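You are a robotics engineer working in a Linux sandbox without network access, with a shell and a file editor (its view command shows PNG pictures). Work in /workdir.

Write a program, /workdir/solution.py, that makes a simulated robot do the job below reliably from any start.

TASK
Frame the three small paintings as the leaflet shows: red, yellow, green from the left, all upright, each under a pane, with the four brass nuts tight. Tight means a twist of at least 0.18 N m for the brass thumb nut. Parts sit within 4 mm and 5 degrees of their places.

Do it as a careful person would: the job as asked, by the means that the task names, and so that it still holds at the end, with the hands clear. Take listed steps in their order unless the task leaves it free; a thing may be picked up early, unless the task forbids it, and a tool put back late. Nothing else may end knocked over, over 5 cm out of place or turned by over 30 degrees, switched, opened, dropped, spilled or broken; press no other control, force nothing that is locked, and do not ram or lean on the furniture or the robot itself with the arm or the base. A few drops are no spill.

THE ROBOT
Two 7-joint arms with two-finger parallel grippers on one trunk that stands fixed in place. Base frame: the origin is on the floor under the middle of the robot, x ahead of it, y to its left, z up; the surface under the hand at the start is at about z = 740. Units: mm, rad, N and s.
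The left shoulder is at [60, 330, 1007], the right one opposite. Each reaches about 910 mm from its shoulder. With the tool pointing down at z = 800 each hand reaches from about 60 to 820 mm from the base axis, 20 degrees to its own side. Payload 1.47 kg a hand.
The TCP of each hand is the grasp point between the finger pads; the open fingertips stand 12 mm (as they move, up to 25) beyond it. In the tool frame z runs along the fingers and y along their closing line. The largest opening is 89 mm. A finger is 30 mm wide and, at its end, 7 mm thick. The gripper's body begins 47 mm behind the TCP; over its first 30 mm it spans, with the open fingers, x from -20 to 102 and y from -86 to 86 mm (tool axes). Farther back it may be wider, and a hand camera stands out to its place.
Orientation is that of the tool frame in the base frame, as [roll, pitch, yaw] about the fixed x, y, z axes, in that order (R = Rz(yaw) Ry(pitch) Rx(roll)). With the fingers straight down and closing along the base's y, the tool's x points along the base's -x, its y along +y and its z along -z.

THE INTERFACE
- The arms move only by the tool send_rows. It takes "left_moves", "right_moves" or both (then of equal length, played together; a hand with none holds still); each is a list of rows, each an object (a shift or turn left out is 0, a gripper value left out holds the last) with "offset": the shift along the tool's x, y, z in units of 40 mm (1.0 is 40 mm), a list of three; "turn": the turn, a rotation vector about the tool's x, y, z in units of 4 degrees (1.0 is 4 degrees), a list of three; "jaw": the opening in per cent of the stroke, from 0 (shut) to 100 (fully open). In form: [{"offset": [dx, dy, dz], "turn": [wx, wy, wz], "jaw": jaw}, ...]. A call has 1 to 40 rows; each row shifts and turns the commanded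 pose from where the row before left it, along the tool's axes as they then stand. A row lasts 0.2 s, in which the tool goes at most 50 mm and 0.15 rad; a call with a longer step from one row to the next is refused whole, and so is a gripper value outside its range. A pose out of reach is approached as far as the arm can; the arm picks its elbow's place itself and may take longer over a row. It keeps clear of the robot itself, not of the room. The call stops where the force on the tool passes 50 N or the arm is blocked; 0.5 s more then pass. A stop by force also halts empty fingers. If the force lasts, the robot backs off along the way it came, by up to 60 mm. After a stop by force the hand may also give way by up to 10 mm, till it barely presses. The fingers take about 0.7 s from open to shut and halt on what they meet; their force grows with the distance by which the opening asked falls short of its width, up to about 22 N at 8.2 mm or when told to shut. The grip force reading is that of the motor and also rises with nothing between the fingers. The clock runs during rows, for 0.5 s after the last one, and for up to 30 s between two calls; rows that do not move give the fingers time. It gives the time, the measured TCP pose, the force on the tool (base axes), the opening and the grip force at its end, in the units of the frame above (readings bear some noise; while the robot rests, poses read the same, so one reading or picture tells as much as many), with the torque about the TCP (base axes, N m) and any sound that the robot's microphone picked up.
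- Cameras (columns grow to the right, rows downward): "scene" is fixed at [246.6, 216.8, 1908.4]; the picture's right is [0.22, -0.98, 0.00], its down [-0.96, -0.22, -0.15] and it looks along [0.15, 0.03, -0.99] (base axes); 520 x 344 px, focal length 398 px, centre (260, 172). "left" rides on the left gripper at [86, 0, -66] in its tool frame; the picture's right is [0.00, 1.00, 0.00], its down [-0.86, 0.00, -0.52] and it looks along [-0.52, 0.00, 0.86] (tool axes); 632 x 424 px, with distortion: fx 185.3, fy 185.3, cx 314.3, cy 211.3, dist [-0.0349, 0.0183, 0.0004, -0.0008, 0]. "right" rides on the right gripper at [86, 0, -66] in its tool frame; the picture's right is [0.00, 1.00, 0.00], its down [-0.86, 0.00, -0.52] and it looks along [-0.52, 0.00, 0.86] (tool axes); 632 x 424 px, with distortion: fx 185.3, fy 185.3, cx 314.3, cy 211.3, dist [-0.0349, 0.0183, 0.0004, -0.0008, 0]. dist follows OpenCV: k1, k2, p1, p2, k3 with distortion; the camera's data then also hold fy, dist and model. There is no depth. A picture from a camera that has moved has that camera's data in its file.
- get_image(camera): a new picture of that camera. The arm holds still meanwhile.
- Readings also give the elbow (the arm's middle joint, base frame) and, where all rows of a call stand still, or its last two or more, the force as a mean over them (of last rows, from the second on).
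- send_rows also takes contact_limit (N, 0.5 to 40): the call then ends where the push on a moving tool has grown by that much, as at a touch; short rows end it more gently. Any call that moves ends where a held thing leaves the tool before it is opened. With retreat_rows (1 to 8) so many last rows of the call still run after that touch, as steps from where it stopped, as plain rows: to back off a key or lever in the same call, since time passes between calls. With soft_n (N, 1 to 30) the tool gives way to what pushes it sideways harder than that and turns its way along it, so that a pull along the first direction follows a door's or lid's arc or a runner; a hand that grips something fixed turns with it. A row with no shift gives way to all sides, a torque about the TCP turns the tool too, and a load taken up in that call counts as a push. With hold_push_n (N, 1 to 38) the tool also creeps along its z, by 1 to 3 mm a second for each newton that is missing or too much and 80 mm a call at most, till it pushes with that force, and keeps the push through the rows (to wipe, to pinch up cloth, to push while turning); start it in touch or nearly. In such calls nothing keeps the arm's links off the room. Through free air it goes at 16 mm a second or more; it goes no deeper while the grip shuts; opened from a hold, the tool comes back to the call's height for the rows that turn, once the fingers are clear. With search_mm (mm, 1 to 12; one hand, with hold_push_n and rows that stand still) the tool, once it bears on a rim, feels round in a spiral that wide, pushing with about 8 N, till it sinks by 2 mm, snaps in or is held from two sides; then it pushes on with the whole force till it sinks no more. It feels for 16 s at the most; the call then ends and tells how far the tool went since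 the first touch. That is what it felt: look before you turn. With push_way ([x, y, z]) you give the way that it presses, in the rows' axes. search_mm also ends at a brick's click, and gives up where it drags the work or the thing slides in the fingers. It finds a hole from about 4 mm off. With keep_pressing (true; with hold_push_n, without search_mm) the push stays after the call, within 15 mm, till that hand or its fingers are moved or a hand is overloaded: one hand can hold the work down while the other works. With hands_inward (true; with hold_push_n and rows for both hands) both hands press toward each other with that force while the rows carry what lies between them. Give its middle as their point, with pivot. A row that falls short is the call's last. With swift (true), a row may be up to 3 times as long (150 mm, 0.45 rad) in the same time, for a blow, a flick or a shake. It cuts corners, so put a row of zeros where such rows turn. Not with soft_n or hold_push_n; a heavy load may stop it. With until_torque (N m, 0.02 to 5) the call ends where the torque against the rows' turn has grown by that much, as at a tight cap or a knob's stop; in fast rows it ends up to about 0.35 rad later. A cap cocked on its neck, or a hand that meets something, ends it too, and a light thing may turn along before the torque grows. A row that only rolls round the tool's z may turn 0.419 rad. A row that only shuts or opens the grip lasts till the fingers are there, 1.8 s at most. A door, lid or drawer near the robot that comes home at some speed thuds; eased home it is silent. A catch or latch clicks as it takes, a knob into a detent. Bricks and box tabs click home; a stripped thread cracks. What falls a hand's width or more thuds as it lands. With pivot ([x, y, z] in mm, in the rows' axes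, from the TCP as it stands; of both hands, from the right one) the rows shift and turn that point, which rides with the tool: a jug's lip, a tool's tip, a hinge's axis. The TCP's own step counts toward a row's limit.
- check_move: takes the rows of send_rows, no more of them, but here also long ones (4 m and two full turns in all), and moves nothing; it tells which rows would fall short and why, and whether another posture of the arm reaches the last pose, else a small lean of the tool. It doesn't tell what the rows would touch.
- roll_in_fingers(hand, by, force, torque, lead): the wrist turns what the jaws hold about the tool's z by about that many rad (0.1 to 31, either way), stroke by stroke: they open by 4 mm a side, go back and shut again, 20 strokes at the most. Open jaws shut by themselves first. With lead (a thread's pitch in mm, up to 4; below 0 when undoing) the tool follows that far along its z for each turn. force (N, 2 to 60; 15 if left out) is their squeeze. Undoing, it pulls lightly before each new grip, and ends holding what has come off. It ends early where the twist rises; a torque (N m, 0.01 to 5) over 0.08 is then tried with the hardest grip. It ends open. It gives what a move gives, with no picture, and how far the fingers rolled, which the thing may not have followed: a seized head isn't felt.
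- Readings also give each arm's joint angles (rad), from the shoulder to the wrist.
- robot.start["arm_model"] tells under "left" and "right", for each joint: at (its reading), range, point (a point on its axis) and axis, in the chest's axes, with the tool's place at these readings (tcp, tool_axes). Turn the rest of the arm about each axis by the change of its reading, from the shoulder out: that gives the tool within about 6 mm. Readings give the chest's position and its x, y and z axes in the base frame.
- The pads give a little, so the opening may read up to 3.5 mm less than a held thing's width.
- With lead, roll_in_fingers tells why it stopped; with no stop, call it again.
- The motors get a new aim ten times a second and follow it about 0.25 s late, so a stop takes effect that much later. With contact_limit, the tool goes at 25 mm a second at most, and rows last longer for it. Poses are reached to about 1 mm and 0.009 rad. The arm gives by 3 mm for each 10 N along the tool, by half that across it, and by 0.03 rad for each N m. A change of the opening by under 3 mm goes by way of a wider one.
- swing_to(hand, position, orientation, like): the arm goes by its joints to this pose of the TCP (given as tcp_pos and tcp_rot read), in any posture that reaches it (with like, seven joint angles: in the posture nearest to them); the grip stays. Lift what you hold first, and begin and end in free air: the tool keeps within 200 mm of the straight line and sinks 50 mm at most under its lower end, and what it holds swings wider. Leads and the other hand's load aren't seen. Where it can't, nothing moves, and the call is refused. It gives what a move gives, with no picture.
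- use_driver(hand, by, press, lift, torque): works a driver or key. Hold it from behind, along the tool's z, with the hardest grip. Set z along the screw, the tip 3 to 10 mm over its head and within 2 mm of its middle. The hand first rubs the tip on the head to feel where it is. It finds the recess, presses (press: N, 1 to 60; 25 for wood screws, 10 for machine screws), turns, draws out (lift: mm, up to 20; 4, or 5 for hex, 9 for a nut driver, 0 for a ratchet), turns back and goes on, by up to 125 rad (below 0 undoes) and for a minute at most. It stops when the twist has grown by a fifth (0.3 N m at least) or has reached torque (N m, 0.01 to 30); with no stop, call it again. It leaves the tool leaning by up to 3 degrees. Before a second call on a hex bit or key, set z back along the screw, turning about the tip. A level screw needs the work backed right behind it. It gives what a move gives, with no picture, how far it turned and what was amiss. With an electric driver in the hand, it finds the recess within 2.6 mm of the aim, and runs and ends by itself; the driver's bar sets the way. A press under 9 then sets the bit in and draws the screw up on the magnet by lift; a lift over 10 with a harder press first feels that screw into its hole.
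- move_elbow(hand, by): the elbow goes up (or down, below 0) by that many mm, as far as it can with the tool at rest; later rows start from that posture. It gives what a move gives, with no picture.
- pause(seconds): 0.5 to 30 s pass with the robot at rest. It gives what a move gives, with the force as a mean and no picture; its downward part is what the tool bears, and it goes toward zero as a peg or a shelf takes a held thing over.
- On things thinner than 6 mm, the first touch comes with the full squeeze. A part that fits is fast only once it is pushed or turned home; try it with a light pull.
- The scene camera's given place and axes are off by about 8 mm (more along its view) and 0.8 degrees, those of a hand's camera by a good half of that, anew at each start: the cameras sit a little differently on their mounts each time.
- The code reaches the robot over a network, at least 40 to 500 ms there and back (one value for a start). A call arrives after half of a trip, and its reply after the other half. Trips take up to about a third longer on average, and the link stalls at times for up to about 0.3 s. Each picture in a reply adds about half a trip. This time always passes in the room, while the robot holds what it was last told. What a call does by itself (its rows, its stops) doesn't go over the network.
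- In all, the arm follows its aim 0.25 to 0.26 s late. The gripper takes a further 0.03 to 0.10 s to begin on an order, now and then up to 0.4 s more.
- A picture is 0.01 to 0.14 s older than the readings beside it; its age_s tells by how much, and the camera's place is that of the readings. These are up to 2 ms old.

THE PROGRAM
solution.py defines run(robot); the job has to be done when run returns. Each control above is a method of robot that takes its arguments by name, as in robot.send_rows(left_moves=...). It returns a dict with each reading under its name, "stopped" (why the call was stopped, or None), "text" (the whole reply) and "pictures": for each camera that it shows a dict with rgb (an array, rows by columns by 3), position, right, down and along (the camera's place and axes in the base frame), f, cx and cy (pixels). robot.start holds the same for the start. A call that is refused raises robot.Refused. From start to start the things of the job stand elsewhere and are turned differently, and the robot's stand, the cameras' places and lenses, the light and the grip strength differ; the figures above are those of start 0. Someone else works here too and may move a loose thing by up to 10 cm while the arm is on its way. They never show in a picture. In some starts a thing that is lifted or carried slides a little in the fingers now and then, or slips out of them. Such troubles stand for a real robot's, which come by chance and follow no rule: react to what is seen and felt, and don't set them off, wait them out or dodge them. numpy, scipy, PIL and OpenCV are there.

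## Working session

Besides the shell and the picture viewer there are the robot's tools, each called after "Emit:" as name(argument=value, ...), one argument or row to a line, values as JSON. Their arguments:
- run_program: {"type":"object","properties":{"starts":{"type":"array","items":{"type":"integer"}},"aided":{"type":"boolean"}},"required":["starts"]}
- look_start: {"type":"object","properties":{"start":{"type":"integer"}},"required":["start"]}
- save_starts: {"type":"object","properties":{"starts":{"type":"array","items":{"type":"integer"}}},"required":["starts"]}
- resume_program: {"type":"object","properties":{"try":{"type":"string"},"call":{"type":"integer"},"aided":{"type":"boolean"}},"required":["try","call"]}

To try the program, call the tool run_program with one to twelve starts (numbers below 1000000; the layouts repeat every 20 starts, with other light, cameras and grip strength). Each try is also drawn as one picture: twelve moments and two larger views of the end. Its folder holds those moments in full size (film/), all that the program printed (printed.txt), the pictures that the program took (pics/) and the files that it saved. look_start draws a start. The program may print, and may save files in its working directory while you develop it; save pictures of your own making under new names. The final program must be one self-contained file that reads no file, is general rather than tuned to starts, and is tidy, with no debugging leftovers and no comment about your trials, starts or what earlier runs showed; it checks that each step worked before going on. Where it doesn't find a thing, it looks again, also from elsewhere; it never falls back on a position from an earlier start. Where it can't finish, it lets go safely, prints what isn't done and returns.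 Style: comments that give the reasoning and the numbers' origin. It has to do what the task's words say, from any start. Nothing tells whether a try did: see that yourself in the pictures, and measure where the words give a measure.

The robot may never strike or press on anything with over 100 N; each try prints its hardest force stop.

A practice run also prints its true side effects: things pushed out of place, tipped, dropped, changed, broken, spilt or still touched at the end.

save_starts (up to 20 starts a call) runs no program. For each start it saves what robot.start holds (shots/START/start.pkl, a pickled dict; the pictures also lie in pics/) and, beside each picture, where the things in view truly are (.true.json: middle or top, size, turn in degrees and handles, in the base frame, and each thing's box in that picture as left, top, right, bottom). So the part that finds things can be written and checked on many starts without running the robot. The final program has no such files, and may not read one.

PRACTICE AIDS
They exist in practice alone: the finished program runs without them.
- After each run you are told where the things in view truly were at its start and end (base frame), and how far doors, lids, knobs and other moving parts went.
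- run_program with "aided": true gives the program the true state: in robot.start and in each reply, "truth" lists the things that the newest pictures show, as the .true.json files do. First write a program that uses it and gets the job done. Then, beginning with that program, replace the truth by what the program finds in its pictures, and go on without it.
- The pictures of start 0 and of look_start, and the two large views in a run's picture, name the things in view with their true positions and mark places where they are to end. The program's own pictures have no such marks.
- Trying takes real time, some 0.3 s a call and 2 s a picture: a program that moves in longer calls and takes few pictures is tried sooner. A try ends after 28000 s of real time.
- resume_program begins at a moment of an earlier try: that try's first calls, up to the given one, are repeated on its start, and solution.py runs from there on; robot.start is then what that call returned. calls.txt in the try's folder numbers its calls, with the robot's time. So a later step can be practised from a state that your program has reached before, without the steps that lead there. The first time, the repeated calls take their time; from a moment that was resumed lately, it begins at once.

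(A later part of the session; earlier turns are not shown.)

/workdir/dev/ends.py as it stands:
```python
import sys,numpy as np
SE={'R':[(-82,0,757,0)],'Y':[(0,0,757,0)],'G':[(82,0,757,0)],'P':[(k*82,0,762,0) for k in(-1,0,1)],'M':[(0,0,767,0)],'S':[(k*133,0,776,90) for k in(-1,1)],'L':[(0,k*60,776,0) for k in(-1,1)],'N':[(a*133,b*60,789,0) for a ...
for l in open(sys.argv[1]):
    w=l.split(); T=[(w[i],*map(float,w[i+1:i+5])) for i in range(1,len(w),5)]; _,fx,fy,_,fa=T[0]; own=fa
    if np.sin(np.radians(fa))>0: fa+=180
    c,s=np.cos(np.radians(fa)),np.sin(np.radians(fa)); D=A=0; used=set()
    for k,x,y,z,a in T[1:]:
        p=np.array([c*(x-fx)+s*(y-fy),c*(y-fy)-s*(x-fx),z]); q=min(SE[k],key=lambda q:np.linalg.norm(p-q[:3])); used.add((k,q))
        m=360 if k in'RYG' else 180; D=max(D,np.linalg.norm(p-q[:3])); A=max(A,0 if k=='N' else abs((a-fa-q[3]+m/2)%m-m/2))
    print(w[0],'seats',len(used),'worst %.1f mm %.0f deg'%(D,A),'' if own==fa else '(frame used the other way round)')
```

View /workdir/runs/028_start63/film.png

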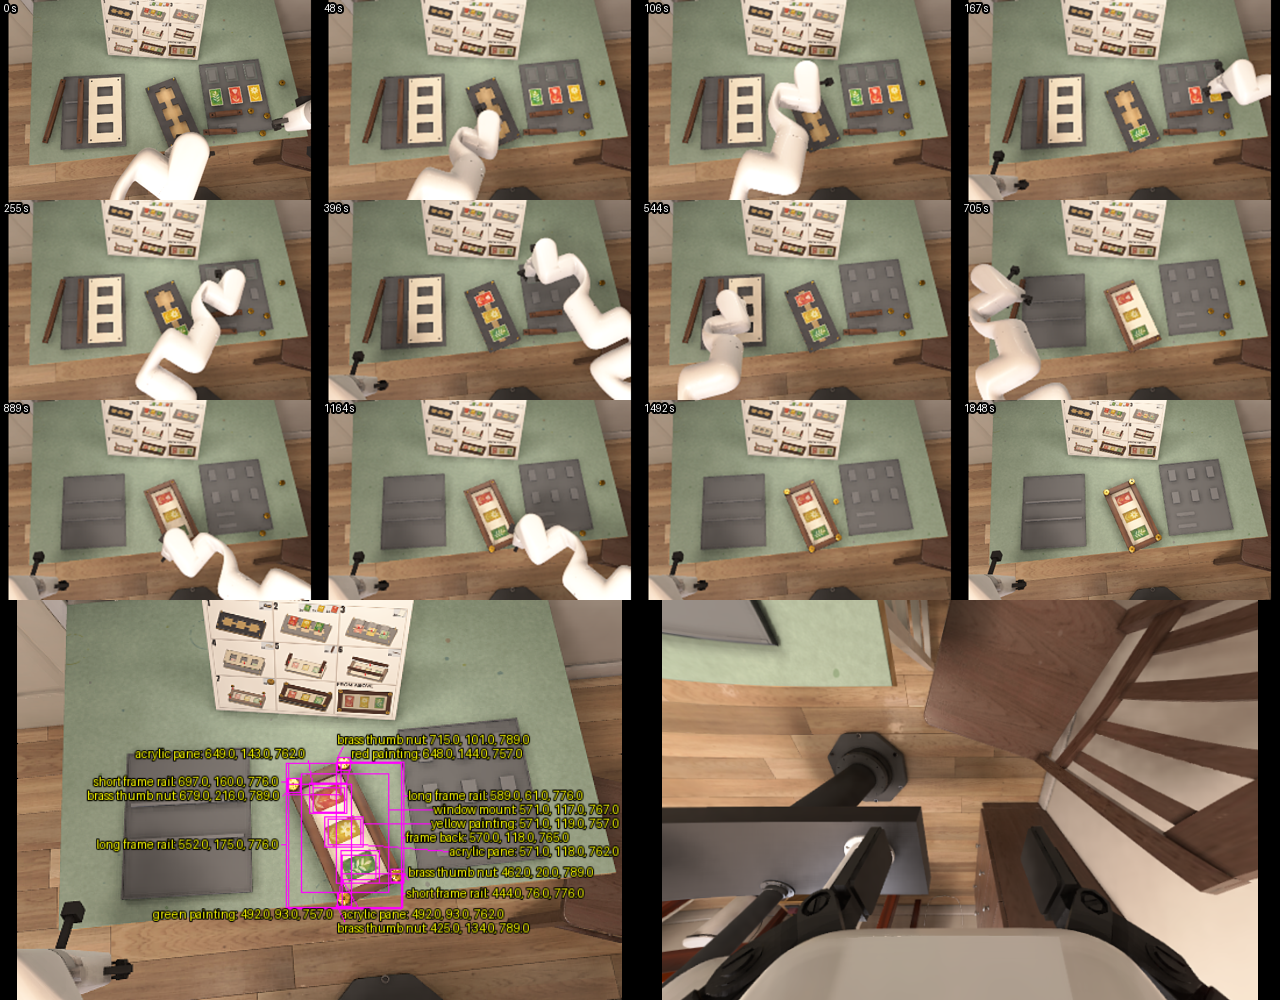

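Emit:
run_program(
  starts=[107,64,65,66,68,70,71,82,89,90,91,142],
)

```text
start 107: the program ran to its end; ended at 1591 s after 694 calls; force stops 0; side effects: none; picture: runs/029_start107/film.png
truly, at the start (base frame, mm): frame back middle [575.0, 40.0, 765.0], turned -90.0 degrees; red painting middle [536.0, -266.0, 757.0], turned -88.0 degrees; acrylic pane middle [638.0, -175.0, 756.0], turned -88.0 degrees; yellow painting middle [539.0, -353.0, 757.0], turned -88.0 degrees; acrylic pane middle [641.0, -262.0, 756.0], turned -88.0 degrees; green painting middle [533.0, -179.0, 757.0], turned -88.0 degrees; acrylic pane middle [644.0, -349.0, 756.0], turned -88.0 degrees; window mount middle [539.0, 296.0, 756.0], turned 0.0 degrees; short frame rail middle [405.0, 46.0, 747.0], turned -5.0 degrees; long frame rail middle [600.0, 437.0, 760.0], turned 12.0 degrees; short frame rail middle [354.0, -147.0, 752.0], turned -91.0 degrees; long frame rail middle [500.0, 540.0, 747.0], turned 6.0 degrees; brass thumb nut middle [460.0, -324.0, 753.0], turned 92.0 degrees; brass thumb nut middle [565.0, -473.0, 747.0], turned 86.0 degrees; brass thumb nut middle [408.0, -326.0, 753.0], turned 92.0 degrees; brass thumb nut middle [449.0, -484.0, 747.0], turned -167.0 degrees
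truly, at the end (base frame, mm): frame back middle [573.0, 39.0, 765.0], turned -90.0 degrees; red painting middle [573.0, 121.0, 757.0], turned -90.0 degrees; acrylic pane middle [573.0, 39.0, 762.0], turned -91.0 degrees; yellow painting middle [573.0, 39.0, 757.0], turned -91.0 degrees; acrylic pane middle [572.0, -44.0, 762.0], turned -90.0 degrees; green painting middle [572.0, -43.0, 757.0], turned -90.0 degrees; acrylic pane middle [573.0, 120.0, 762.0], turned -90.0 degrees; window mount middle [572.0, 38.0, 767.0], turned 90.0 degrees; short frame rail middle [573.0, -94.0, 776.0], turned 0.0 degrees; long frame rail middle [513.0, 39.0, 776.0], turned -90.0 degrees; short frame rail middle [572.0, 172.0, 776.0], turned 0.0 degrees; long frame rail middle [632.0, 40.0, 776.0], turned -90.0 degrees; brass thumb nut middle [513.0, 173.0, 789.0], turned 45.0 degrees; brass thumb nut middle [633.0, 172.0, 789.0], turned -120.0 degrees; brass thumb nut middle [513.0, -93.0, 789.0], turned 64.0 degrees; brass thumb nut middle [633.0, -94.0, 789.0], turned -30.0 degrees
The three paintings are framed and the four nuts are tight.

start 64: the program ran to its end; ended at 1486 s after 607 calls; force stops 0; side effects: none; picture: runs/029_start64/film.png
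truly, at the start (base frame, mm): frame back middle [442.0, 128.0, 765.0], turned 14.0 degrees; red painting middle [485.0, -225.0, 757.0], turned -90.0 degrees; acrylic pane middle [590.0, -138.0, 756.0], turned -90.0 degrees; yellow painting middle [485.0, -312.0, 757.0], turned -90.0 degrees; acrylic pane middle [590.0, -225.0, 756.0], turned -90.0 degrees; green painting middle [485.0, -138.0, 757.0], turned -90.0 degrees; acrylic pane middle [590.0, -312.0, 756.0], turned -90.0 degrees; window mount middle [471.0, 344.0, 756.0], turned 2.0 degrees; short frame rail middle [467.0, -36.0, 747.0], turned 158.0 degrees; long frame rail middle [412.0, 447.0, 761.0], turned 2.0 degrees; short frame rail middle [357.0, -118.0, 757.0], turned -96.0 degrees; long frame rail middle [531.0, 589.0, 747.0], turned -3.0 degrees; brass thumb nut middle [407.0, -280.0, 753.0], turned 90.0 degrees; brass thumb nut middle [533.0, -400.0, 747.0], turned 1.0 degrees; brass thumb nut middle [305.0, -312.0, 747.0], turned -40.0 degrees; brass thumb nut middle [325.0, -375.0, 750.0], turned -16.0 degrees
truly, at the end (base frame, mm): frame back middle [443.0, 130.0, 765.0], turned 14.0 degrees; red painting middle [523.0, 150.0, 757.0], turned -166.0 degrees; acrylic pane middle [523.0, 150.0, 762.0], turned 14.0 degrees; yellow painting middle [444.0, 131.0, 757.0], turned -166.0 degrees; acrylic pane middle [443.0, 130.0, 762.0], turned 13.0 degrees; green painting middle [364.0, 110.0, 757.0], turned -166.0 degrees; acrylic pane middle [363.0, 111.0, 762.0], turned 14.0 degrees; window mount middle [442.0, 130.0, 767.0], turned 14.0 degrees; short frame rail middle [573.0, 162.0, 776.0], turned 103.0 degrees; long frame rail middle [457.0, 72.0, 776.0], turned 14.0 degrees; short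 frame rail middle [314.0, 99.0, 776.0], turned -76.0 degrees; long frame rail middle [430.0, 188.0, 776.0], turned 14.0 degrees; brass thumb nut middle [586.0, 103.0, 789.0], turned 128.0 degrees; brass thumb nut middle [328.0, 41.0, 789.0], turned 38.0 degrees; brass thumb nut middle [558.0, 220.0, 789.0], turned -73.0 degrees; brass thumb nut middle [299.0, 157.0, 789.0], turned 151.0 degrees
The three paintings are framed and the four nuts are tight.

start 65: the program ran to its end; ended at 1549 s after 657 calls; force stops 0; side effects: none; picture: runs/029_start65/film.png
truly, at the start (base frame, mm): frame back middle [561.0, 125.0, 765.0], turned -32.0 degrees; red painting middle [585.0, -175.0, 757.0], turned -90.0 degrees; acrylic pane middle [690.0, -88.0, 756.0], turned -90.0 degrees; yellow painting middle [585.0, -262.0, 757.0], turned -90.0 degrees; acrylic pane middle [690.0, -175.0, 756.0], turned -90.0 degrees; green painting middle [585.0, -88.0, 757.0], turned -90.0 degrees; acrylic pane middle [690.0, -262.0, 756.0], turned -90.0 degrees; window mount middle [574.0, 399.0, 756.0], turned -3.0 degrees; short frame rail middle [507.0, -120.0, 757.0], turned -90.0 degrees; long frame rail middle [579.0, 506.0, 761.0], turned -3.0 degrees; short frame rail middle [455.0, -120.0, 757.0], turned -90.0 degrees; long frame rail middle [577.0, 600.0, 756.0], turned 162.0 degrees; brass thumb nut middle [507.0, -230.0, 753.0], turned 90.0 degrees; brass thumb nut middle [490.0, -367.0, 747.0], turned -99.0 degrees; brass thumb nut middle [455.0, -230.0, 753.0], turned 90.0 degrees; brass thumb nut middle [390.0, -316.0, 747.0], turned 90.0 degrees
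truly, at the end (base frame, mm): frame back middle [560.0, 125.0, 765.0], turned -31.0 degrees; red painting middle [490.0, 168.0, 757.0], turned -30.0 degrees; acrylic pane middle [489.0, 167.0, 762.0], turned -31.0 degrees; yellow painting middle [560.0, 125.0, 757.0], turned -30.0 degrees; acrylic pane middle [560.0, 125.0, 762.0], turned -31.0 degrees; green painting middle [631.0, 83.0, 757.0], turned -31.0 degrees; acrylic pane middle [630.0, 83.0, 762.0], turned -31.0 degrees; window mount middle [561.0, 124.0, 767.0], turned -31.0 degrees; short frame rail middle [674.0, 56.0, 776.0], turned -121.0 degrees; long frame rail middle [592.0, 176.0, 776.0], turned -31.0 degrees; short frame rail middle [446.0, 195.0, 776.0], turned 59.0 degrees; long frame rail middle [529.0, 73.0, 776.0], turned 149.0 degrees; brass thumb nut middle [415.0, 142.0, 789.0], turned -163.0 degrees; brass thumb nut middle [705.0, 107.0, 789.0], turned -38.0 degrees; brass thumb nut middle [477.0, 245.0, 789.0], turned 139.0 degrees; brass thumb nut middle [643.0, 5.0, 789.0], turned 167.0 degrees
The three paintings are framed and the four nuts are tight.

start 66: the program ran to its end; ended at 1702 s after 648 calls; force stops 0; side effects: none; picture: runs/029_start66/film.png
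truly, at the start (base frame, mm): frame back middle [546.0, 94.0, 765.0], turned 176.0 degrees; red painting middle [585.0, -175.0, 757.0], turned -90.0 degrees; acrylic pane middle [690.0, -88.0, 756.0], turned -90.0 degrees; yellow painting middle [585.0, -262.0, 757.0], turned -90.0 degrees; acrylic pane middle [690.0, -175.0, 756.0], turned -90.0 degrees; green painting middle [585.0, -88.0, 757.0], turned -90.0 degrees; acrylic pane middle [690.0, -262.0, 756.0], turned -90.0 degrees; window mount middle [568.0, 399.0, 756.0], turned 3.0 degrees; short frame rail middle [455.0, -130.0, 757.0], turned -76.0 degrees; long frame rail middle [567.0, 652.0, 747.0], turned 22.0 degrees; short frame rail middle [538.0, -365.0, 752.0], turned 136.0 degrees; long frame rail middle [649.0, 543.0, 760.0], turned 1.0 degrees; brass thumb nut middle [507.0, -230.0, 753.0], turned 90.0 degrees; brass thumb nut middle [507.0, -282.0, 753.0], turned 90.0 degrees; brass thumb nut middle [455.0, -230.0, 753.0], turned 90.0 degrees; brass thumb nut middle [455.0, -282.0, 753.0], turned 90.0 degrees
truly, at the end (base frame, mm): frame back middle [545.0, 95.0, 765.0], turned 176.0 degrees; red painting middle [464.0, 101.0, 757.0], turned -3.0 degrees; acrylic pane middle [464.0, 101.0, 762.0], turned -4.0 degrees; yellow painting middle [545.0, 96.0, 757.0], turned -3.0 degrees; acrylic pane middle [544.0, 96.0, 762.0], turned -4.0 degrees; green painting middle [626.0, 91.0, 757.0], turned -4.0 degrees; acrylic pane middle [627.0, 91.0, 762.0], turned -4.0 degrees; window mount middle [545.0, 96.0, 767.0], turned -4.0 degrees; short frame rail middle [412.0, 103.0, 776.0], turned -94.0 degrees; long frame rail middle [549.0, 155.0, 776.0], turned -4.0 degrees; short frame rail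 middle [678.0, 87.0, 776.0], turned -94.0 degrees; long frame rail middle [542.0, 35.0, 776.0], turned -4.0 degrees; brass thumb nut middle [416.0, 164.0, 789.0], turned 164.0 degrees; brass thumb nut middle [408.0, 44.0, 789.0], turned 161.0 degrees; brass thumb nut middle [674.0, 27.0, 789.0], turned 82.0 degrees; brass thumb nut middle [681.0, 146.0, 789.0], turned 108.0 degrees
The three paintings are framed and the four nuts are tight.

start 68: the program ran to its end; ended at 2026 s after 721 calls; force stops 0; side effects: none; picture: runs/029_start68/film.png
truly, at the start (base frame, mm): frame back middle [533.0, 194.0, 765.0], turned 14.0 degrees; red painting middle [521.0, -88.0, 757.0], turned -88.0 degrees; acrylic pane middle [622.0, 3.0, 756.0], turned -88.0 degrees; yellow painting middle [525.0, -175.0, 757.0], turned -88.0 degrees; acrylic pane middle [626.0, -84.0, 756.0], turned -88.0 degrees; green painting middle [517.0, -1.0, 757.0], turned -88.0 degrees; acrylic pane middle [630.0, -171.0, 756.0], turned -88.0 degrees; window mount middle [531.0, 449.0, 756.0], turned -2.0 degrees; short frame rail middle [417.0, -13.0, 757.0], turned -64.0 degrees; long frame rail middle [535.0, 555.0, 761.0], turned -2.0 degrees; short frame rail middle [337.0, -59.0, 747.0], turned -90.0 degrees; long frame rail middle [496.0, 695.0, 747.0], turned -165.0 degrees; brass thumb nut middle [445.0, -147.0, 753.0], turned 92.0 degrees; brass thumb nut middle [494.0, -284.0, 747.0], turned -43.0 degrees; brass thumb nut middle [400.0, -162.0, 753.0], turned -153.0 degrees; brass thumb nut middle [440.0, -358.0, 747.0], turned -62.0 degrees
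truly, at the end (base frame, mm): frame back middle [532.0, 194.0, 765.0], turned 13.0 degrees; red painting middle [612.0, 214.0, 757.0], turned -167.0 degrees; acrylic pane middle [612.0, 214.0, 762.0], turned -167.0 degrees; yellow painting middle [532.0, 194.0, 757.0], turned -167.0 degrees; acrylic pane middle [452.0, 175.0, 762.0], turned 14.0 degrees; green painting middle [452.0, 176.0, 757.0], turned -167.0 degrees; acrylic pane middle [533.0, 195.0, 762.0], turned 13.0 degrees; window mount middle [532.0, 194.0, 767.0], turned -167.0 degrees; short frame rail middle [662.0, 225.0, 776.0], turned -77.0 degrees; long frame rail middle [545.0, 135.0, 776.0], turned 13.0 degrees; short frame rail middle [402.0, 164.0, 776.0], turned -77.0 degrees; long frame rail middle [517.0, 253.0, 776.0], turned -167.0 degrees; brass thumb nut middle [648.0, 283.0, 789.0], turned 72.0 degrees; brass thumb nut middle [417.0, 105.0, 789.0], turned 6.0 degrees; brass thumb nut middle [676.0, 166.0, 789.0], turned -148.0 degrees; brass thumb nut middle [389.0, 221.0, 789.0], turned 9.0 degrees
Trying again: the fingers got no hold on the short rail.
Trying again: the fingers got no hold on the nut.
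The three paintings are framed and the four nuts are tight.

start 70: the program ran to its end; ended at 2274 s after 962 calls; force stops 0; side effects: none; picture: runs/029_start70/film.png
truly, at the start (base frame, mm): frame back middle [656.0, 113.0, 765.0], turned -4.0 degrees; red painting middle [635.0, -275.0, 757.0], turned -90.0 degrees; acrylic pane middle [740.0, -188.0, 756.0], turned -90.0 degrees; yellow painting middle [635.0, -362.0, 757.0], turned -90.0 degrees; acrylic pane middle [740.0, -275.0, 756.0], turned -90.0 degrees; green painting middle [635.0, -188.0, 757.0], turned -90.0 degrees; acrylic pane middle [740.0, -362.0, 756.0], turned -90.0 degrees; window mount middle [635.0, 303.0, 756.0], turned 0.0 degrees; short frame rail middle [546.0, -434.0, 747.0], turned -1.0 degrees; long frame rail middle [473.0, 109.0, 752.0], turned 90.0 degrees; short frame rail middle [672.0, -99.0, 753.0], turned 150.0 degrees; long frame rail middle [635.0, 462.0, 761.0], turned 0.0 degrees; brass thumb nut middle [557.0, -330.0, 753.0], turned 90.0 degrees; brass thumb nut middle [557.0, -382.0, 753.0], turned 90.0 degrees; brass thumb nut middle [505.0, -330.0, 753.0], turned 90.0 degrees; brass thumb nut middle [442.0, -336.0, 747.0], turned -57.0 degrees
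truly, at the end (base frame, mm): frame back middle [573.0, 132.0, 765.0], turned -3.0 degrees; red painting middle [492.0, 136.0, 757.0], turned -3.0 degrees; acrylic pane middle [654.0, 128.0, 762.0], turned -3.0 degrees; yellow painting middle [573.0, 133.0, 757.0], turned -3.0 degrees; acrylic pane middle [572.0, 133.0, 762.0], turned -3.0 degrees; green painting middle [655.0, 128.0, 757.0], turned -3.0 degrees; acrylic pane middle [491.0, 137.0, 762.0], turned -3.0 degrees; window mount middle [574.0, 132.0, 767.0], turned -3.0 degrees; short frame rail middle [441.0, 139.0, 776.0], turned 87.0 degrees; long frame rail middle [571.0, 72.0, 776.0], turned -3.0 degrees; short frame rail middle [707.0, 125.0, 776.0], turned 87.0 degrees; long frame rail middle [577.0, 191.0, 776.0], turned -3.0 degrees; brass thumb nut middle [437.0, 79.0, 789.0], turned 117.0 degrees; brass thumb nut middle [703.0, 65.0, 789.0], turned 102.0 degrees; brass thumb nut middle [444.0, 199.0, 789.0], turned 167.0 degrees; brass thumb nut middle [709.0, 185.0, 789.0], turned -23.0 degrees
Trying again: the green painting has moved.
Trying again: the fingers got no hold on the short rail.
The three paintings are framed and the four nuts are tight.

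start 71: the program ran to its end; ended at 2119 s after 825 calls; force stops 0; side effects: none; picture: runs/029_start71/film.png
truly, at the start (base frame, mm): frame back middle [635.0, 176.0, 765.0], turned -4.0 degrees; red painting middle [643.0, -168.0, 757.0], turned -92.0 degrees; acrylic pane middle [750.0, -84.0, 756.0], turned -92.0 degrees; yellow painting middle [640.0, -255.0, 757.0], turned -92.0 degrees; acrylic pane middle [747.0, -171.0, 756.0], turned -92.0 degrees; green painting middle [645.0, -81.0, 757.0], turned -92.0 degrees; acrylic pane middle [745.0, -258.0, 756.0], turned -92.0 degrees; window mount middle [643.0, 395.0, 756.0], turned 4.0 degrees; short frame rail middle [564.0, -74.0, 757.0], turned 93.0 degrees; long frame rail middle [683.0, 609.0, 747.0], turned -174.0 degrees; short frame rail middle [460.0, -111.0, 747.0], turned 87.0 degrees; long frame rail middle [633.0, 554.0, 761.0], turned 4.0 degrees; brass thumb nut middle [563.0, -221.0, 753.0], turned 88.0 degrees; brass thumb nut middle [652.0, -382.0, 747.0], turned -5.0 degrees; brass thumb nut middle [464.0, -236.0, 750.0], turned 161.0 degrees; brass thumb nut middle [535.0, -369.0, 747.0], turned -51.0 degrees
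truly, at the end (base frame, mm): frame back middle [594.0, 187.0, 765.0], turned -4.0 degrees; red painting middle [513.0, 194.0, 757.0], turned -4.0 degrees; acrylic pane middle [595.0, 188.0, 762.0], turned -5.0 degrees; yellow painting middle [595.0, 188.0, 757.0], turned -4.0 degrees; acrylic pane middle [677.0, 180.0, 762.0], turned -4.0 degrees; green painting middle [677.0, 180.0, 757.0], turned -4.0 degrees; acrylic pane middle [513.0, 194.0, 762.0], turned -4.0 degrees; window mount middle [595.0, 187.0, 767.0], turned -5.0 degrees; short frame rail middle [461.0, 198.0, 776.0], turned 85.0 degrees; long frame rail middle [600.0, 248.0, 776.0], turned 176.0 degrees; short frame rail middle [727.0, 177.0, 776.0], turned 85.0 degrees; long frame rail middle [590.0, 128.0, 776.0], turned -4.0 degrees; brass thumb nut middle [457.0, 137.0, 789.0], turned 177.0 degrees; brass thumb nut middle [731.0, 237.0, 789.0], turned 15.0 degrees; brass thumb nut middle [466.0, 257.0, 789.0], turned 169.0 degrees; brass thumb nut middle [722.0, 117.0, 789.0], turned -38.0 degrees
Trying again: the fingers got no hold on the short rail.
The three paintings are framed and the four nuts are tight.

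start 82: the program ran to its end; ended at 1930 s after 832 calls; force stops 0; side effects: none; picture: runs/029_start82/film.png
truly, at the start (base frame, mm): frame back middle [447.0, 140.0, 765.0], turned 159.0 degrees; red painting middle [485.0, -175.0, 757.0], turned -90.0 degrees; acrylic pane middle [590.0, -88.0, 756.0], turned -90.0 degrees; yellow painting middle [485.0, -262.0, 757.0], turned -90.0 degrees; acrylic pane middle [590.0, -175.0, 756.0], turned -90.0 degrees; green painting middle [485.0, -88.0, 757.0], turned -90.0 degrees; acrylic pane middle [590.0, -262.0, 756.0], turned -90.0 degrees; window mount middle [489.0, 395.0, 756.0], turned 5.0 degrees; short frame rail middle [407.0, -120.0, 757.0], turned -90.0 degrees; long frame rail middle [443.0, 522.0, 761.0], turned -170.0 degrees; short frame rail middle [333.0, -82.0, 757.0], turned -92.0 degrees; long frame rail middle [499.0, 617.0, 753.0], turned -9.0 degrees; brass thumb nut middle [407.0, -230.0, 753.0], turned 90.0 degrees; brass thumb nut middle [376.0, -386.0, 747.0], turned -159.0 degrees; brass thumb nut middle [334.0, -211.0, 753.0], turned 2.0 degrees; brass thumb nut middle [308.0, -350.0, 747.0], turned -108.0 degrees
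truly, at the end (base frame, mm): frame back middle [444.0, 136.0, 765.0], turned 161.0 degrees; red painting middle [367.0, 163.0, 757.0], turned -19.0 degrees; acrylic pane middle [443.0, 136.0, 762.0], turned 161.0 degrees; yellow painting middle [444.0, 136.0, 757.0], turned -19.0 degrees; acrylic pane middle [366.0, 164.0, 762.0], turned -20.0 degrees; green painting middle [521.0, 109.0, 757.0], turned -19.0 degrees; acrylic pane middle [522.0, 109.0, 762.0], turned -20.0 degrees; window mount middle [444.0, 136.0, 767.0], turned -19.0 degrees; short frame rail middle [569.0, 93.0, 776.0], turned -109.0 degrees; long frame rail middle [463.0, 193.0, 776.0], turned 161.0 degrees; short frame rail middle [318.0, 180.0, 776.0], turned 71.0 degrees; long frame rail middle [424.0, 79.0, 776.0], turned -19.0 degrees; brass thumb nut middle [549.0, 36.0, 789.0], turned 19.0 degrees; brass thumb nut middle [338.0, 237.0, 789.0], turned -56.0 degrees; brass thumb nut middle [589.0, 149.0, 789.0], turned 38.0 degrees; brass thumb nut middle [298.0, 124.0, 789.0], turned 1.0 degrees
Trying again: the pane slipped out of the right hand.
Trying again: the nut slipped out of the left hand.
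Trying again: a nut was not where it had been.
The three paintings are framed and the four nuts are tight.

start 89: the program ran to its end; ended at 1885 s after 669 calls; force stops 0; side effects: none; picture: runs/029_start89/film.png
truly, at the start (base frame, mm): frame back middle [541.0, 183.0, 765.0], turned -91.0 degrees; red painting middle [485.0, -125.0, 757.0], turned -90.0 degrees; acrylic pane middle [590.0, -38.0, 756.0], turned -90.0 degrees; yellow painting middle [485.0, -212.0, 757.0], turned -90.0 degrees; acrylic pane middle [590.0, -125.0, 756.0], turned -90.0 degrees; green painting middle [485.0, -38.0, 757.0], turned -90.0 degrees; acrylic pane middle [590.0, -212.0, 756.0], turned -90.0 degrees; window mount middle [483.0, 452.0, 756.0], turned -1.0 degrees; short frame rail middle [407.0, -70.0, 757.0], turned -90.0 degrees; long frame rail middle [484.0, 559.0, 761.0], turned -1.0 degrees; short frame rail middle [326.0, 115.0, 747.0], turned 72.0 degrees; long frame rail middle [448.0, 671.0, 754.0], turned 27.0 degrees; brass thumb nut middle [370.0, -189.0, 753.0], turned -13.0 degrees; brass thumb nut middle [407.0, -252.0, 753.0], turned -61.0 degrees; brass thumb nut middle [309.0, -184.0, 750.0], turned -162.0 degrees; brass thumb nut middle [307.0, -306.0, 747.0], turned -142.0 degrees
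truly, at the end (base frame, mm): frame back middle [540.0, 185.0, 765.0], turned -91.0 degrees; red painting middle [542.0, 267.0, 757.0], turned -91.0 degrees; acrylic pane middle [542.0, 266.0, 762.0], turned -91.0 degrees; yellow painting middle [540.0, 184.0, 757.0], turned -91.0 degrees; acrylic pane middle [539.0, 104.0, 762.0], turned -91.0 degrees; green painting middle [539.0, 103.0, 757.0], turned -91.0 degrees; acrylic pane middle [540.0, 185.0, 762.0], turned -91.0 degrees; window mount middle [539.0, 184.0, 767.0], turned -91.0 degrees; short frame rail middle [542.0, 318.0, 776.0], turned -1.0 degrees; long frame rail middle [600.0, 183.0, 776.0], turned -91.0 degrees; short frame rail middle [537.0, 51.0, 776.0], turned 179.0 degrees; long frame rail middle [480.0, 186.0, 776.0], turned -91.0 degrees; brass thumb nut middle [597.0, 51.0, 789.0], turned 52.0 degrees; brass thumb nut middle [482.0, 319.0, 789.0], turned 46.0 degrees; brass thumb nut middle [477.0, 53.0, 789.0], turned 21.0 degrees; brass thumb nut middle [602.0, 317.0, 789.0], turned -57.0 degrees
Trying again: the pane slipped out of the left hand.
The three paintings are framed and the four nuts are tight.

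start 90: the program ran to its end; ended at 2099 s after 924 calls; force stops 0; side effects: none; picture: runs/029_start90/film.png
truly, at the start (base frame, mm): frame back middle [656.0, 112.0, 765.0], turned -4.0 degrees; red painting middle [635.0, -275.0, 757.0], turned -90.0 degrees; acrylic pane middle [740.0, -188.0, 756.0], turned -90.0 degrees; yellow painting middle [635.0, -362.0, 757.0], turned -90.0 degrees; acrylic pane middle [740.0, -275.0, 756.0], turned -90.0 degrees; green painting middle [635.0, -188.0, 757.0], turned -90.0 degrees; acrylic pane middle [740.0, -362.0, 756.0], turned -90.0 degrees; window mount middle [635.0, 303.0, 756.0], turned 0.0 degrees; short frame rail middle [546.0, -434.0, 747.0], turned -1.0 degrees; long frame rail middle [473.0, 109.0, 752.0], turned 90.0 degrees; short frame rail middle [672.0, -100.0, 753.0], turned 150.0 degrees; long frame rail middle [635.0, 462.0, 761.0], turned 0.0 degrees; brass thumb nut middle [557.0, -330.0, 753.0], turned 90.0 degrees; brass thumb nut middle [557.0, -382.0, 753.0], turned 90.0 degrees; brass thumb nut middle [505.0, -330.0, 753.0], turned 90.0 degrees; brass thumb nut middle [442.0, -336.0, 747.0], turned -57.0 degrees
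truly, at the end (base frame, mm): frame back middle [577.0, 134.0, 765.0], turned -5.0 degrees; red painting middle [495.0, 141.0, 757.0], turned -5.0 degrees; acrylic pane middle [658.0, 127.0, 762.0], turned -5.0 degrees; yellow painting middle [577.0, 134.0, 757.0], turned -5.0 degrees; acrylic pane middle [578.0, 134.0, 762.0], turned -5.0 degrees; green painting middle [658.0, 127.0, 757.0], turned -5.0 degrees; acrylic pane middle [495.0, 141.0, 762.0], turned -5.0 degrees; window mount middle [577.0, 134.0, 767.0], turned -4.0 degrees; short frame rail middle [710.0, 124.0, 776.0], turned 86.0 degrees; long frame rail middle [573.0, 74.0, 776.0], turned -4.0 degrees; short frame rail middle [444.0, 145.0, 776.0], turned -94.0 degrees; long frame rail middle [581.0, 194.0, 776.0], turned -5.0 degrees; brass thumb nut middle [439.0, 85.0, 789.0], turned 163.0 degrees; brass thumb nut middle [449.0, 205.0, 789.0], turned 153.0 degrees; brass thumb nut middle [705.0, 64.0, 789.0], turned 107.0 degrees; brass thumb nut middle [714.0, 183.0, 789.0], turned -18.0 degrees
Trying again: the fingers got no hold on the short rail.
Trying again: the short rail has moved.
The three paintings are framed and the four nuts are tight.

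start 91: the program ran to its end; ended at 2056 s after 900 calls; force stops 0; side effects: none; picture: runs/029_start91/film.png
truly, at the start (base frame, mm): frame back middle [635.0, 176.0, 765.0], turned -4.0 degrees; red painting middle [643.0, -168.0, 757.0], turned -92.0 degrees; acrylic pane middle [750.0, -84.0, 756.0], turned -92.0 degrees; yellow painting middle [640.0, -255.0, 757.0], turned -92.0 degrees; acrylic pane middle [747.0, -171.0, 756.0], turned -92.0 degrees; green painting middle [645.0, -81.0, 757.0], turned -92.0 degrees; acrylic pane middle [745.0, -258.0, 756.0], turned -92.0 degrees; window mount middle [643.0, 395.0, 756.0], turned 4.0 degrees; short frame rail middle [564.0, -74.0, 757.0], turned 93.0 degrees; long frame rail middle [683.0, 609.0, 747.0], turned -174.0 degrees; short frame rail middle [460.0, -111.0, 747.0], turned 87.0 degrees; long frame rail middle [633.0, 554.0, 761.0], turned 4.0 degrees; brass thumb nut middle [563.0, -221.0, 753.0], turned 88.0 degrees; brass thumb nut middle [652.0, -382.0, 747.0], turned -5.0 degrees; brass thumb nut middle [464.0, -236.0, 750.0], turned 161.0 degrees; brass thumb nut middle [535.0, -369.0, 747.0], turned -51.0 degrees
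truly, at the end (base frame, mm): frame back middle [594.0, 187.0, 765.0], turned -4.0 degrees; red painting middle [512.0, 193.0, 757.0], turned -4.0 degrees; acrylic pane middle [594.0, 187.0, 762.0], turned -4.0 degrees; yellow painting middle [594.0, 188.0, 757.0], turned -4.0 degrees; acrylic pane middle [676.0, 181.0, 762.0], turned 176.0 degrees; green painting middle [676.0, 182.0, 757.0], turned -4.0 degrees; acrylic pane middle [512.0, 193.0, 762.0], turned -4.0 degrees; window mount middle [595.0, 186.0, 767.0], turned -4.0 degrees; short frame rail middle [461.0, 196.0, 776.0], turned 86.0 degrees; long frame rail middle [599.0, 247.0, 776.0], turned 176.0 degrees; short frame rail middle [727.0, 178.0, 776.0], turned 86.0 degrees; long frame rail middle [590.0, 126.0, 776.0], turned -4.0 degrees; brass thumb nut middle [457.0, 137.0, 789.0], turned 167.0 degrees; brass thumb nut middle [722.0, 118.0, 789.0], turned 2.0 degrees; brass thumb nut middle [466.0, 257.0, 789.0], turned 171.0 degrees; brass thumb nut middle [731.0, 238.0, 789.0], turned -7.0 degrees
Trying again: the fingers got no hold on the short rail.
Trying again: the fingers got no hold on the long rail.
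The three paintings are framed and the four nuts are tight.

start 142: the program ran to its end; ended at 1626 s after 702 calls; force stops 0; side effects: none; picture: runs/029_start142/film.png
truly, at the start (base frame, mm): frame back middle [447.0, 140.0, 765.0], turned 159.0 degrees; red painting middle [485.0, -175.0, 757.0], turned -90.0 degrees; acrylic pane middle [590.0, -88.0, 756.0], turned -90.0 degrees; yellow painting middle [485.0, -262.0, 757.0], turned -90.0 degrees; acrylic pane middle [590.0, -175.0, 756.0], turned -90.0 degrees; green painting middle [485.0, -88.0, 757.0], turned -90.0 degrees; acrylic pane middle [590.0, -262.0, 756.0], turned -90.0 degrees; window mount middle [489.0, 395.0, 756.0], turned 5.0 degrees; short frame rail middle [407.0, -120.0, 757.0], turned -90.0 degrees; long frame rail middle [443.0, 522.0, 761.0], turned -170.0 degrees; short frame rail middle [333.0, -82.0, 757.0], turned -92.0 degrees; long frame rail middle [499.0, 617.0, 753.0], turned -9.0 degrees; brass thumb nut middle [407.0, -230.0, 753.0], turned 90.0 degrees; brass thumb nut middle [376.0, -386.0, 747.0], turned -159.0 degrees; brass thumb nut middle [334.0, -211.0, 753.0], turned 2.0 degrees; brass thumb nut middle [308.0, -350.0, 747.0], turned -108.0 degrees
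truly, at the end (base frame, mm): frame back middle [446.0, 140.0, 765.0], turned 159.0 degrees; red painting middle [369.0, 168.0, 757.0], turned -20.0 degrees; acrylic pane middle [369.0, 168.0, 762.0], turned 159.0 degrees; yellow painting middle [445.0, 140.0, 757.0], turned -20.0 degrees; acrylic pane middle [445.0, 140.0, 762.0], turned -21.0 degrees; green painting middle [522.0, 110.0, 757.0], turned -20.0 degrees; acrylic pane middle [522.0, 111.0, 762.0], turned -21.0 degrees; window mount middle [446.0, 140.0, 767.0], turned -21.0 degrees; short frame rail middle [570.0, 92.0, 776.0], turned -111.0 degrees; long frame rail middle [468.0, 196.0, 776.0], turned 159.0 degrees; short frame rail middle [322.0, 187.0, 776.0], turned 70.0 degrees; long frame rail middle [425.0, 83.0, 776.0], turned -21.0 degrees; brass thumb nut middle [549.0, 36.0, 789.0], turned 94.0 degrees; brass thumb nut middle [342.0, 243.0, 789.0], turned -57.0 degrees; brass thumb nut middle [591.0, 149.0, 789.0], turned 38.0 degrees; brass thumb nut middle [300.0, 131.0, 789.0], turned -1.0 degrees
The three paintings are framed and the four nuts are tight.
```

```bash
cd /workdir && cat > ends/029.txt <<'E'
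107 F 573 39 765 -90 R 573 121 757 -90 P 573 39 762 -91 Y 573 39 757 -91 P 572 -44 762 -90 G 572 -43 757 -90 P 573 120 762 -90 M 572 38 767 90 S 573 -94 776 0 L 513 39 776 -90 S 572 172 776 0 L 632 40 776 -90 N 513 173 789 0 N 633 172 789 0 N 513 -93 789 0 N 633 -94 789 0
64 F 443 130 765 14 R 523 150 757 -166 P 523 150 762 14 Y 444 131 757 -166 P 443 130 762 13 G 364 110 757 -166 P 363 111 762 14 M 442 130 767 14 S 573 162 776 103 L 457 72 776 14 S 314 99 776 -76 L 430 188 776 14 N 586 103 789 0 N 328 41 789 0 N 558 220 789 0 N 299 157 789 0
65 F 560 125 765 -31 R 490 168 757 -30 P 489 167 762 -31 Y 560 125 757 -30 P 560 125 762 -31 G 631 83 757 -31 P 630 83 762 -31 M 561 124 767 -31 S 674 56 776 -121 L 592 176 776 -31 S 446 195 776 59 L 529 73 776 149 N 415 142 789 0 N 705 107 789 0 N 477 245 789 0 N 643 5 789 0
66 F 545 95 765 176 R 464 101 757 -3 P 464 101 762 -4 Y 545 96 757 -3 P 544 96 762 -4 G 626 91 757 -4 P 627 91 762 -4 M 545 96 767 -4 S 412 103 776 -94 L 549 155 776 -4 S 678 87 776 -94 L 542 35 776 -4 N 416 164 789 0 N 408 44 789 0 N 674 27 789 0 N 681 146 789 0
68 F 532 194 765 13 R 612 214 757 -167 P 612 214 762 -167 Y 532 194 757 -167 P 452 175 762 14 G 452 176 757 -167 P 533 195 762 13 M 532 194 767 -167 S 662 225 776 -77 L 545 135 776 13 S 402 164 776 -77 L 517 253 776 -167 N 648 283 789 0 N 417 105 789 0 N 676 166 789 0 N 389 221 789 0
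70 F 573 132 765 -3 R 492 136 757 -3 P 654 128 762 -3 Y 573 133 757 -3 P 572 133 762 -3 G 655 128 757 -3 P 491 137 762 -3 M 574 132 767 -3 S 441 139 776 87 L 571 72 776 -3 S 707 125 776 87 L 577 191 776 -3 N 437 79 789 0 N 703 65 789 0 N 444 199 789 0 N 709 185 789 0
71 F 594 187 765 -4 R 513 194 757 -4 P 595 188 762 -5 Y 595 188 757 -4 P 677 180 762 -4 G 677 180 757 -4 P 513 194 762 -4 M 595 187 767 -5 S 461 198 776 85 L 600 248 776 176 S 727 177 776 85 L 590 128 776 -4 N 457 137 789 0 N 731 237 789 0 N 466 257 789 0 N 722 117 789 0
82 F 444 136 765 161 R 367 163 757 -19 P 443 136 762 161 Y 444 136 757 -19 P 366 164 762 -20 G 521 109 757 -19 P 522 109 762 -20 M 444 136 767 -19 S 569 93 776 -109 L 463 193 776 161 S 318 180 776 71 L 424 79 776 -19 N 549 36 789 0 N 338 237 789 0 N 589 149 789 0 N 298 124 789 0
89 F 540 185 765 -91 R 542 267 757 -91 P 542 266 762 -91 Y 540 184 757 -91 P 539 104 762 -91 G 539 103 757 -91 P 540 185 762 -91 M 539 184 767 -91 S 542 318 776 -1 L 600 183 776 -91 S 537 51 776 179 L 480 186 776 -91 N 597 51 789 0 N 482 319 789 0 N 477 53 789 0 N 602 317 789 0
90 F 577 134 765 -5 R 495 141 757 -5 P 658 127 762 -5 Y 577 134 757 -5 P 578 134 762 -5 G 658 127 757 -5 P 495 141 762 -5 M 577 134 767 -4 S 710 124 776 86 L 573 74 776 -4 S 444 145 776 -94 L 581 194 776 -5 N 439 85 789 0 N 449 205 789 0 N 705 64 789 0 N 714 183 789 0
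91 F 594 187 765 -4 R 512 193 757 -4 P 594 187 762 -4 Y 594 188 757 -4 P 676 181 762 176 G 676 182 757 -4 P 512 193 762 -4 M 595 186 767 -4 S 461 196 776 86 L 599 247 776 176 S 727 178 776 86 L 590 126 776 -4 N 457 137 789 0 N 722 118 789 0 N 466 257 789 0 N 731 238 789 0
142 F 446 140 765 159 R 369 168 757 -20 P 369 168 762 159 Y 445 140 757 -20 P 445 140 762 -21 G 522 110 757 -20 P 522 111 762 -21 M 446 140 767 -21 S 570 92 776 -111 L 468 196 776 159 S 322 187 776 70 L 425 83 776 -21 N 549 36 789 0 N 342 243 789 0 N 591 149 789 0 N 300 131 789 0
E
python dev/ends.py ends/029.txt; cat runs/02[89]_start*/printed.txt | sed 's/the [a-z ]* slipped.*/SLIP/; s/the fingers got no hold.*/NO HOLD/; s/the [a-z ]* has moved./MOVED/' | sort | uniq -c; grep -l slipped runs/02[89]_start*/printed.txt | wc -l
cmp solution.py solution_028.txt && cmp solution.py runs/029_start142/solution.py && echo "solution.py is the tested file"; grep -n -E '^(import|from) ' solution.py; grep -n -i -E 'truth|pickle|open\(|debug|trial|start [0-9]' solution.py
```

```text
107 seats 15 worst 1.4 mm 1 deg 
64 seats 15 worst 1.5 mm 1 deg (frame used the other way round)
65 seats 15 worst 1.5 mm 1 deg 
66 seats 15 worst 1.9 mm 1 deg (frame used the other way round)
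68 seats 15 worst 1.6 mm 1 deg (frame used the other way round)
70 seats 15 worst 1.4 mm 0 deg 
71 seats 15 worst 2.1 mm 1 deg 
82 seats 15 worst 1.6 mm 1 deg (frame used the other way round)
89 seats 15 worst 1.4 mm 0 deg 
90 seats 15 worst 1.7 mm 1 deg 
91 seats 15 worst 1.4 mm 0 deg 
142 seats 15 worst 1.5 mm 1 deg (frame used the other way round)
     24 The three paintings are framed and the four nuts are tight.
      5 Trying again: MOVED
      8 Trying again: NO HOLD
     21 Trying again: SLIP
      2 Trying again: a nut was not where it had been.
10
solution.py is the tested file
9:import functools
10:import itertools
12:import cv2
13:import numpy as np
14:from scipy.spatial.transform import Rotation
```

```bash
cd /workdir && cmp solution.py solution_028.txt && echo same && python3 -m py_compile solution.py && wc -l solution.py && ls && sed -n 1,60p solution.py
```

```text
same
2088 solution.py
__pycache__
dev
ends
pics
runs
shots
solution.py
solution_024_good.txt
solution_028.txt
src
start0
view
"""Frames three small paintings in the leaflet's order: paintings, panes, mount, short rails, long rails, nuts.

Only the hand cameras are used. They find a part by its colour and outline, and then measure it by fitting
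its edges in two close pictures. Each part is lowered into its seat with a light touch and is then felt to be
at the right height. A part that has fallen or been moved is looked for again, and one that only one arm can
reach is handed over by way of the table.
"""

import functools
import itertools

import cv2
import numpy as np
from scipy.spatial.transform import Rotation

TABLE = 740.0                # height of the table; the frame's own height is measured
UP = np.array([0.0, 0.0, 1.0])
DOWN = np.diag([-1.0, 1.0, -1.0, 1.0])     # tool pointing down, camera towards -x


class Trouble(Exception):
    """A step did not work; the text says which."""


# ---------------------------------------------------------------------------
# Poses: 4 x 4 matrices in mm; angles in degrees
# ---------------------------------------------------------------------------

def pose(place=(0, 0, 0), yaw=0.0, tilt=(0, 0, 0)):
    """Turned by yaw about z, then by the rotation vector tilt, then put at place."""
    c, s = np.cos(np.radians(yaw)), np.sin(np.radians(yaw))
    result = np.eye(4)
    result[:3, :3] = cv2.Rodrigues(np.radians(tilt))[0] @ [[c, -s, 0], [s, c, 0], [0, 0, 1]]
    result[:3, 3] = place
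    return result


def inverse(matrix):
    return np.linalg.inv(matrix)


def apply(matrix, points):
    return np.asarray(points, float) @ matrix[:3, :3].T + matrix[:3, 3]


def relative(matrix, points):
    """Points in the axes of a pose."""
    return (np.asarray(points, float) - matrix[:3, 3]) @ matrix[:3, :3]


def turn_of(matrix):
    return np.degrees(Rotation.from_matrix(matrix[:3, :3]).as_rotvec())


def tilt_of(matrix):
    """The rotation vector that leans the upright onto the pose's z axis."""
    axis = np.array([-matrix[1, 2], matrix[0, 2], 0.0])
    size = np.linalg.norm(axis)
    return axis * np.degrees(np.arctan2(size, matrix[2, 2])) / max(size, 1e-9)
```

```bash
cd /workdir && ls shots | head -60; ls shots/0 shots/0/pics; cat shots/0/pics/*scene*.true.json | head -c 5000
```

```text
0
1
10
11
12
13
14
15
16
17
18
19
2
20
21
22
24
25
27
28
3
32
33
35
36
39
4
5
6
7
8
9
shots/0:
pics
start.pkl

shots/0/pics:
000_left.json
000_left.png
000_left.true.json
000_right.json
000_right.png
000_right.true.json
000_scene.json
000_scene.png
000_scene.true.json
{"time_s": 0.0, "things": [{"name": "frame back", "centre": [494.0, 169.0, 765.0], "size": [290.0, 144.0, 50.0], "yaw": -175.0, "tilt": 0, "foot_top_z": [740.0, 790.0], "box": [278, 100, 327, 203]}, {"name": "red painting", "centre": [490.0, -120.0, 757.0], "size": [52.0, 76.0, 6.0], "yaw": -91.0, "tilt": 0, "foot_top_z": [754.0, 760.0], "box": [382, 158, 405, 187]}, {"name": "acrylic pane", "centre": [596.0, -34.0, 756.0], "size": [52.0, 76.0, 4.0], "yaw": -91.0, "tilt": 0, "foot_top_z": [754.0, 758.0], "box": [360, 118, 382, 146]}, {"name": "yellow painting", "centre": [490.0, -207.0, 757.0], "size": [52.0, 76.0, 6.0], "yaw": -91.0, "tilt": 0, "foot_top_z": [754.0, 760.0], "box": [412, 165, 434, 194]},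 {"name": "acrylic pane", "centre": [595.0, -121.0, 756.0], "size": [52.0, 76.0, 4.0], "yaw": -91.0, "tilt": 0, "foot_top_z": [754.0, 758.0], "box": [389, 124, 411, 152]}, {"name": "green painting", "centre": [491.0, -33.0, 757.0], "size": [52.0, 76.0, 6.0], "yaw": -91.0, "tilt": 0, "foot_top_z": [754.0, 760.0], "box": [353, 151, 376, 180]}, {"name": "acrylic pane", "centre": [595.0, -208.0, 756.0], "size": [52.0, 76.0, 4.0], "yaw": -91.0, "tilt": 0, "foot_top_z": [754.0, 758.0], "box": [418, 131, 440, 159]}, {"name": "window mount", "centre": [484.0, 445.0, 756.0], "size": [290.0, 144.0, 4.0], "yaw": 3.0, "tilt": 0, "foot_top_z": [754.0, 758.0], "box": [172, 84, 238, 186]}, {"name": "short frame rail", "centre": [312.0, -13.0, 753.0], "size": [144.0, 24.0, 14.0], "yaw": 97.0, "tilt": 17, "foot_top_z": [740.0, 766.0], "box": [321, 218, 372, 231]}, {"name": "long frame rail", "centre": [470.0, 679.0, 747.0], "size": [290.0, 24.0, 14.0], "yaw": 2.0, "tilt": 0, "foot_top_z": [740.0, 754.0], "box": [114, 77, 144, 171]}, {"name": "short frame rail", "centre": [396.0, -289.0, 747.0], "size": [144.0, 24.0, 14.0], "yaw": 2.0, "tilt": 0, "foot_top_z": [740.0, 754.0], "box": [437, 192, 452, 242]}, {"name": "long frame rail", "centre": [415.0, 582.0, 760.0], "size": [290.0, 24.0, 14.0], "yaw": 6.0, "tilt": 2, "foot_top_z": [749.0, 772.0], "box": [143, 98, 166, 196]}, {"name": "brass thumb nut", "centre": [401.0, -145.0, 753.0], "size": [26.0, 25.0, 14.0], "yaw": -78.0, "tilt": 0, "foot_top_z": [746.0, 760.0], "box": [392, 199, 402, 209]}, {"name": "brass thumb nut", "centre": [411.0, -226.0, 753.0], "size": [26.0, 25.0, 14.0], "yaw": 89.0, "tilt": 0, "foot_top_z": [746.0, 760.0], "box": [420, 202, 430, 211]}, {"name": "brass thumb nut", "centre": [361.0, -204.0, 753.0], "size": [26.0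, 25.0, 14.0], "yaw": -68.0, "tilt": 0, "foot_top_z": [746.0, 760.0], "box": [410, 218, 420, 227]}, {"name": "brass thumb nut", "centre": [293.0, -302.0, 747.0], "size": [26.0, 25.0, 14.0], "yaw": 44.0, "tilt": 0, "foot_top_z": [740.0, 754.0], "box": [439, 248, 449, 258]}]}
```

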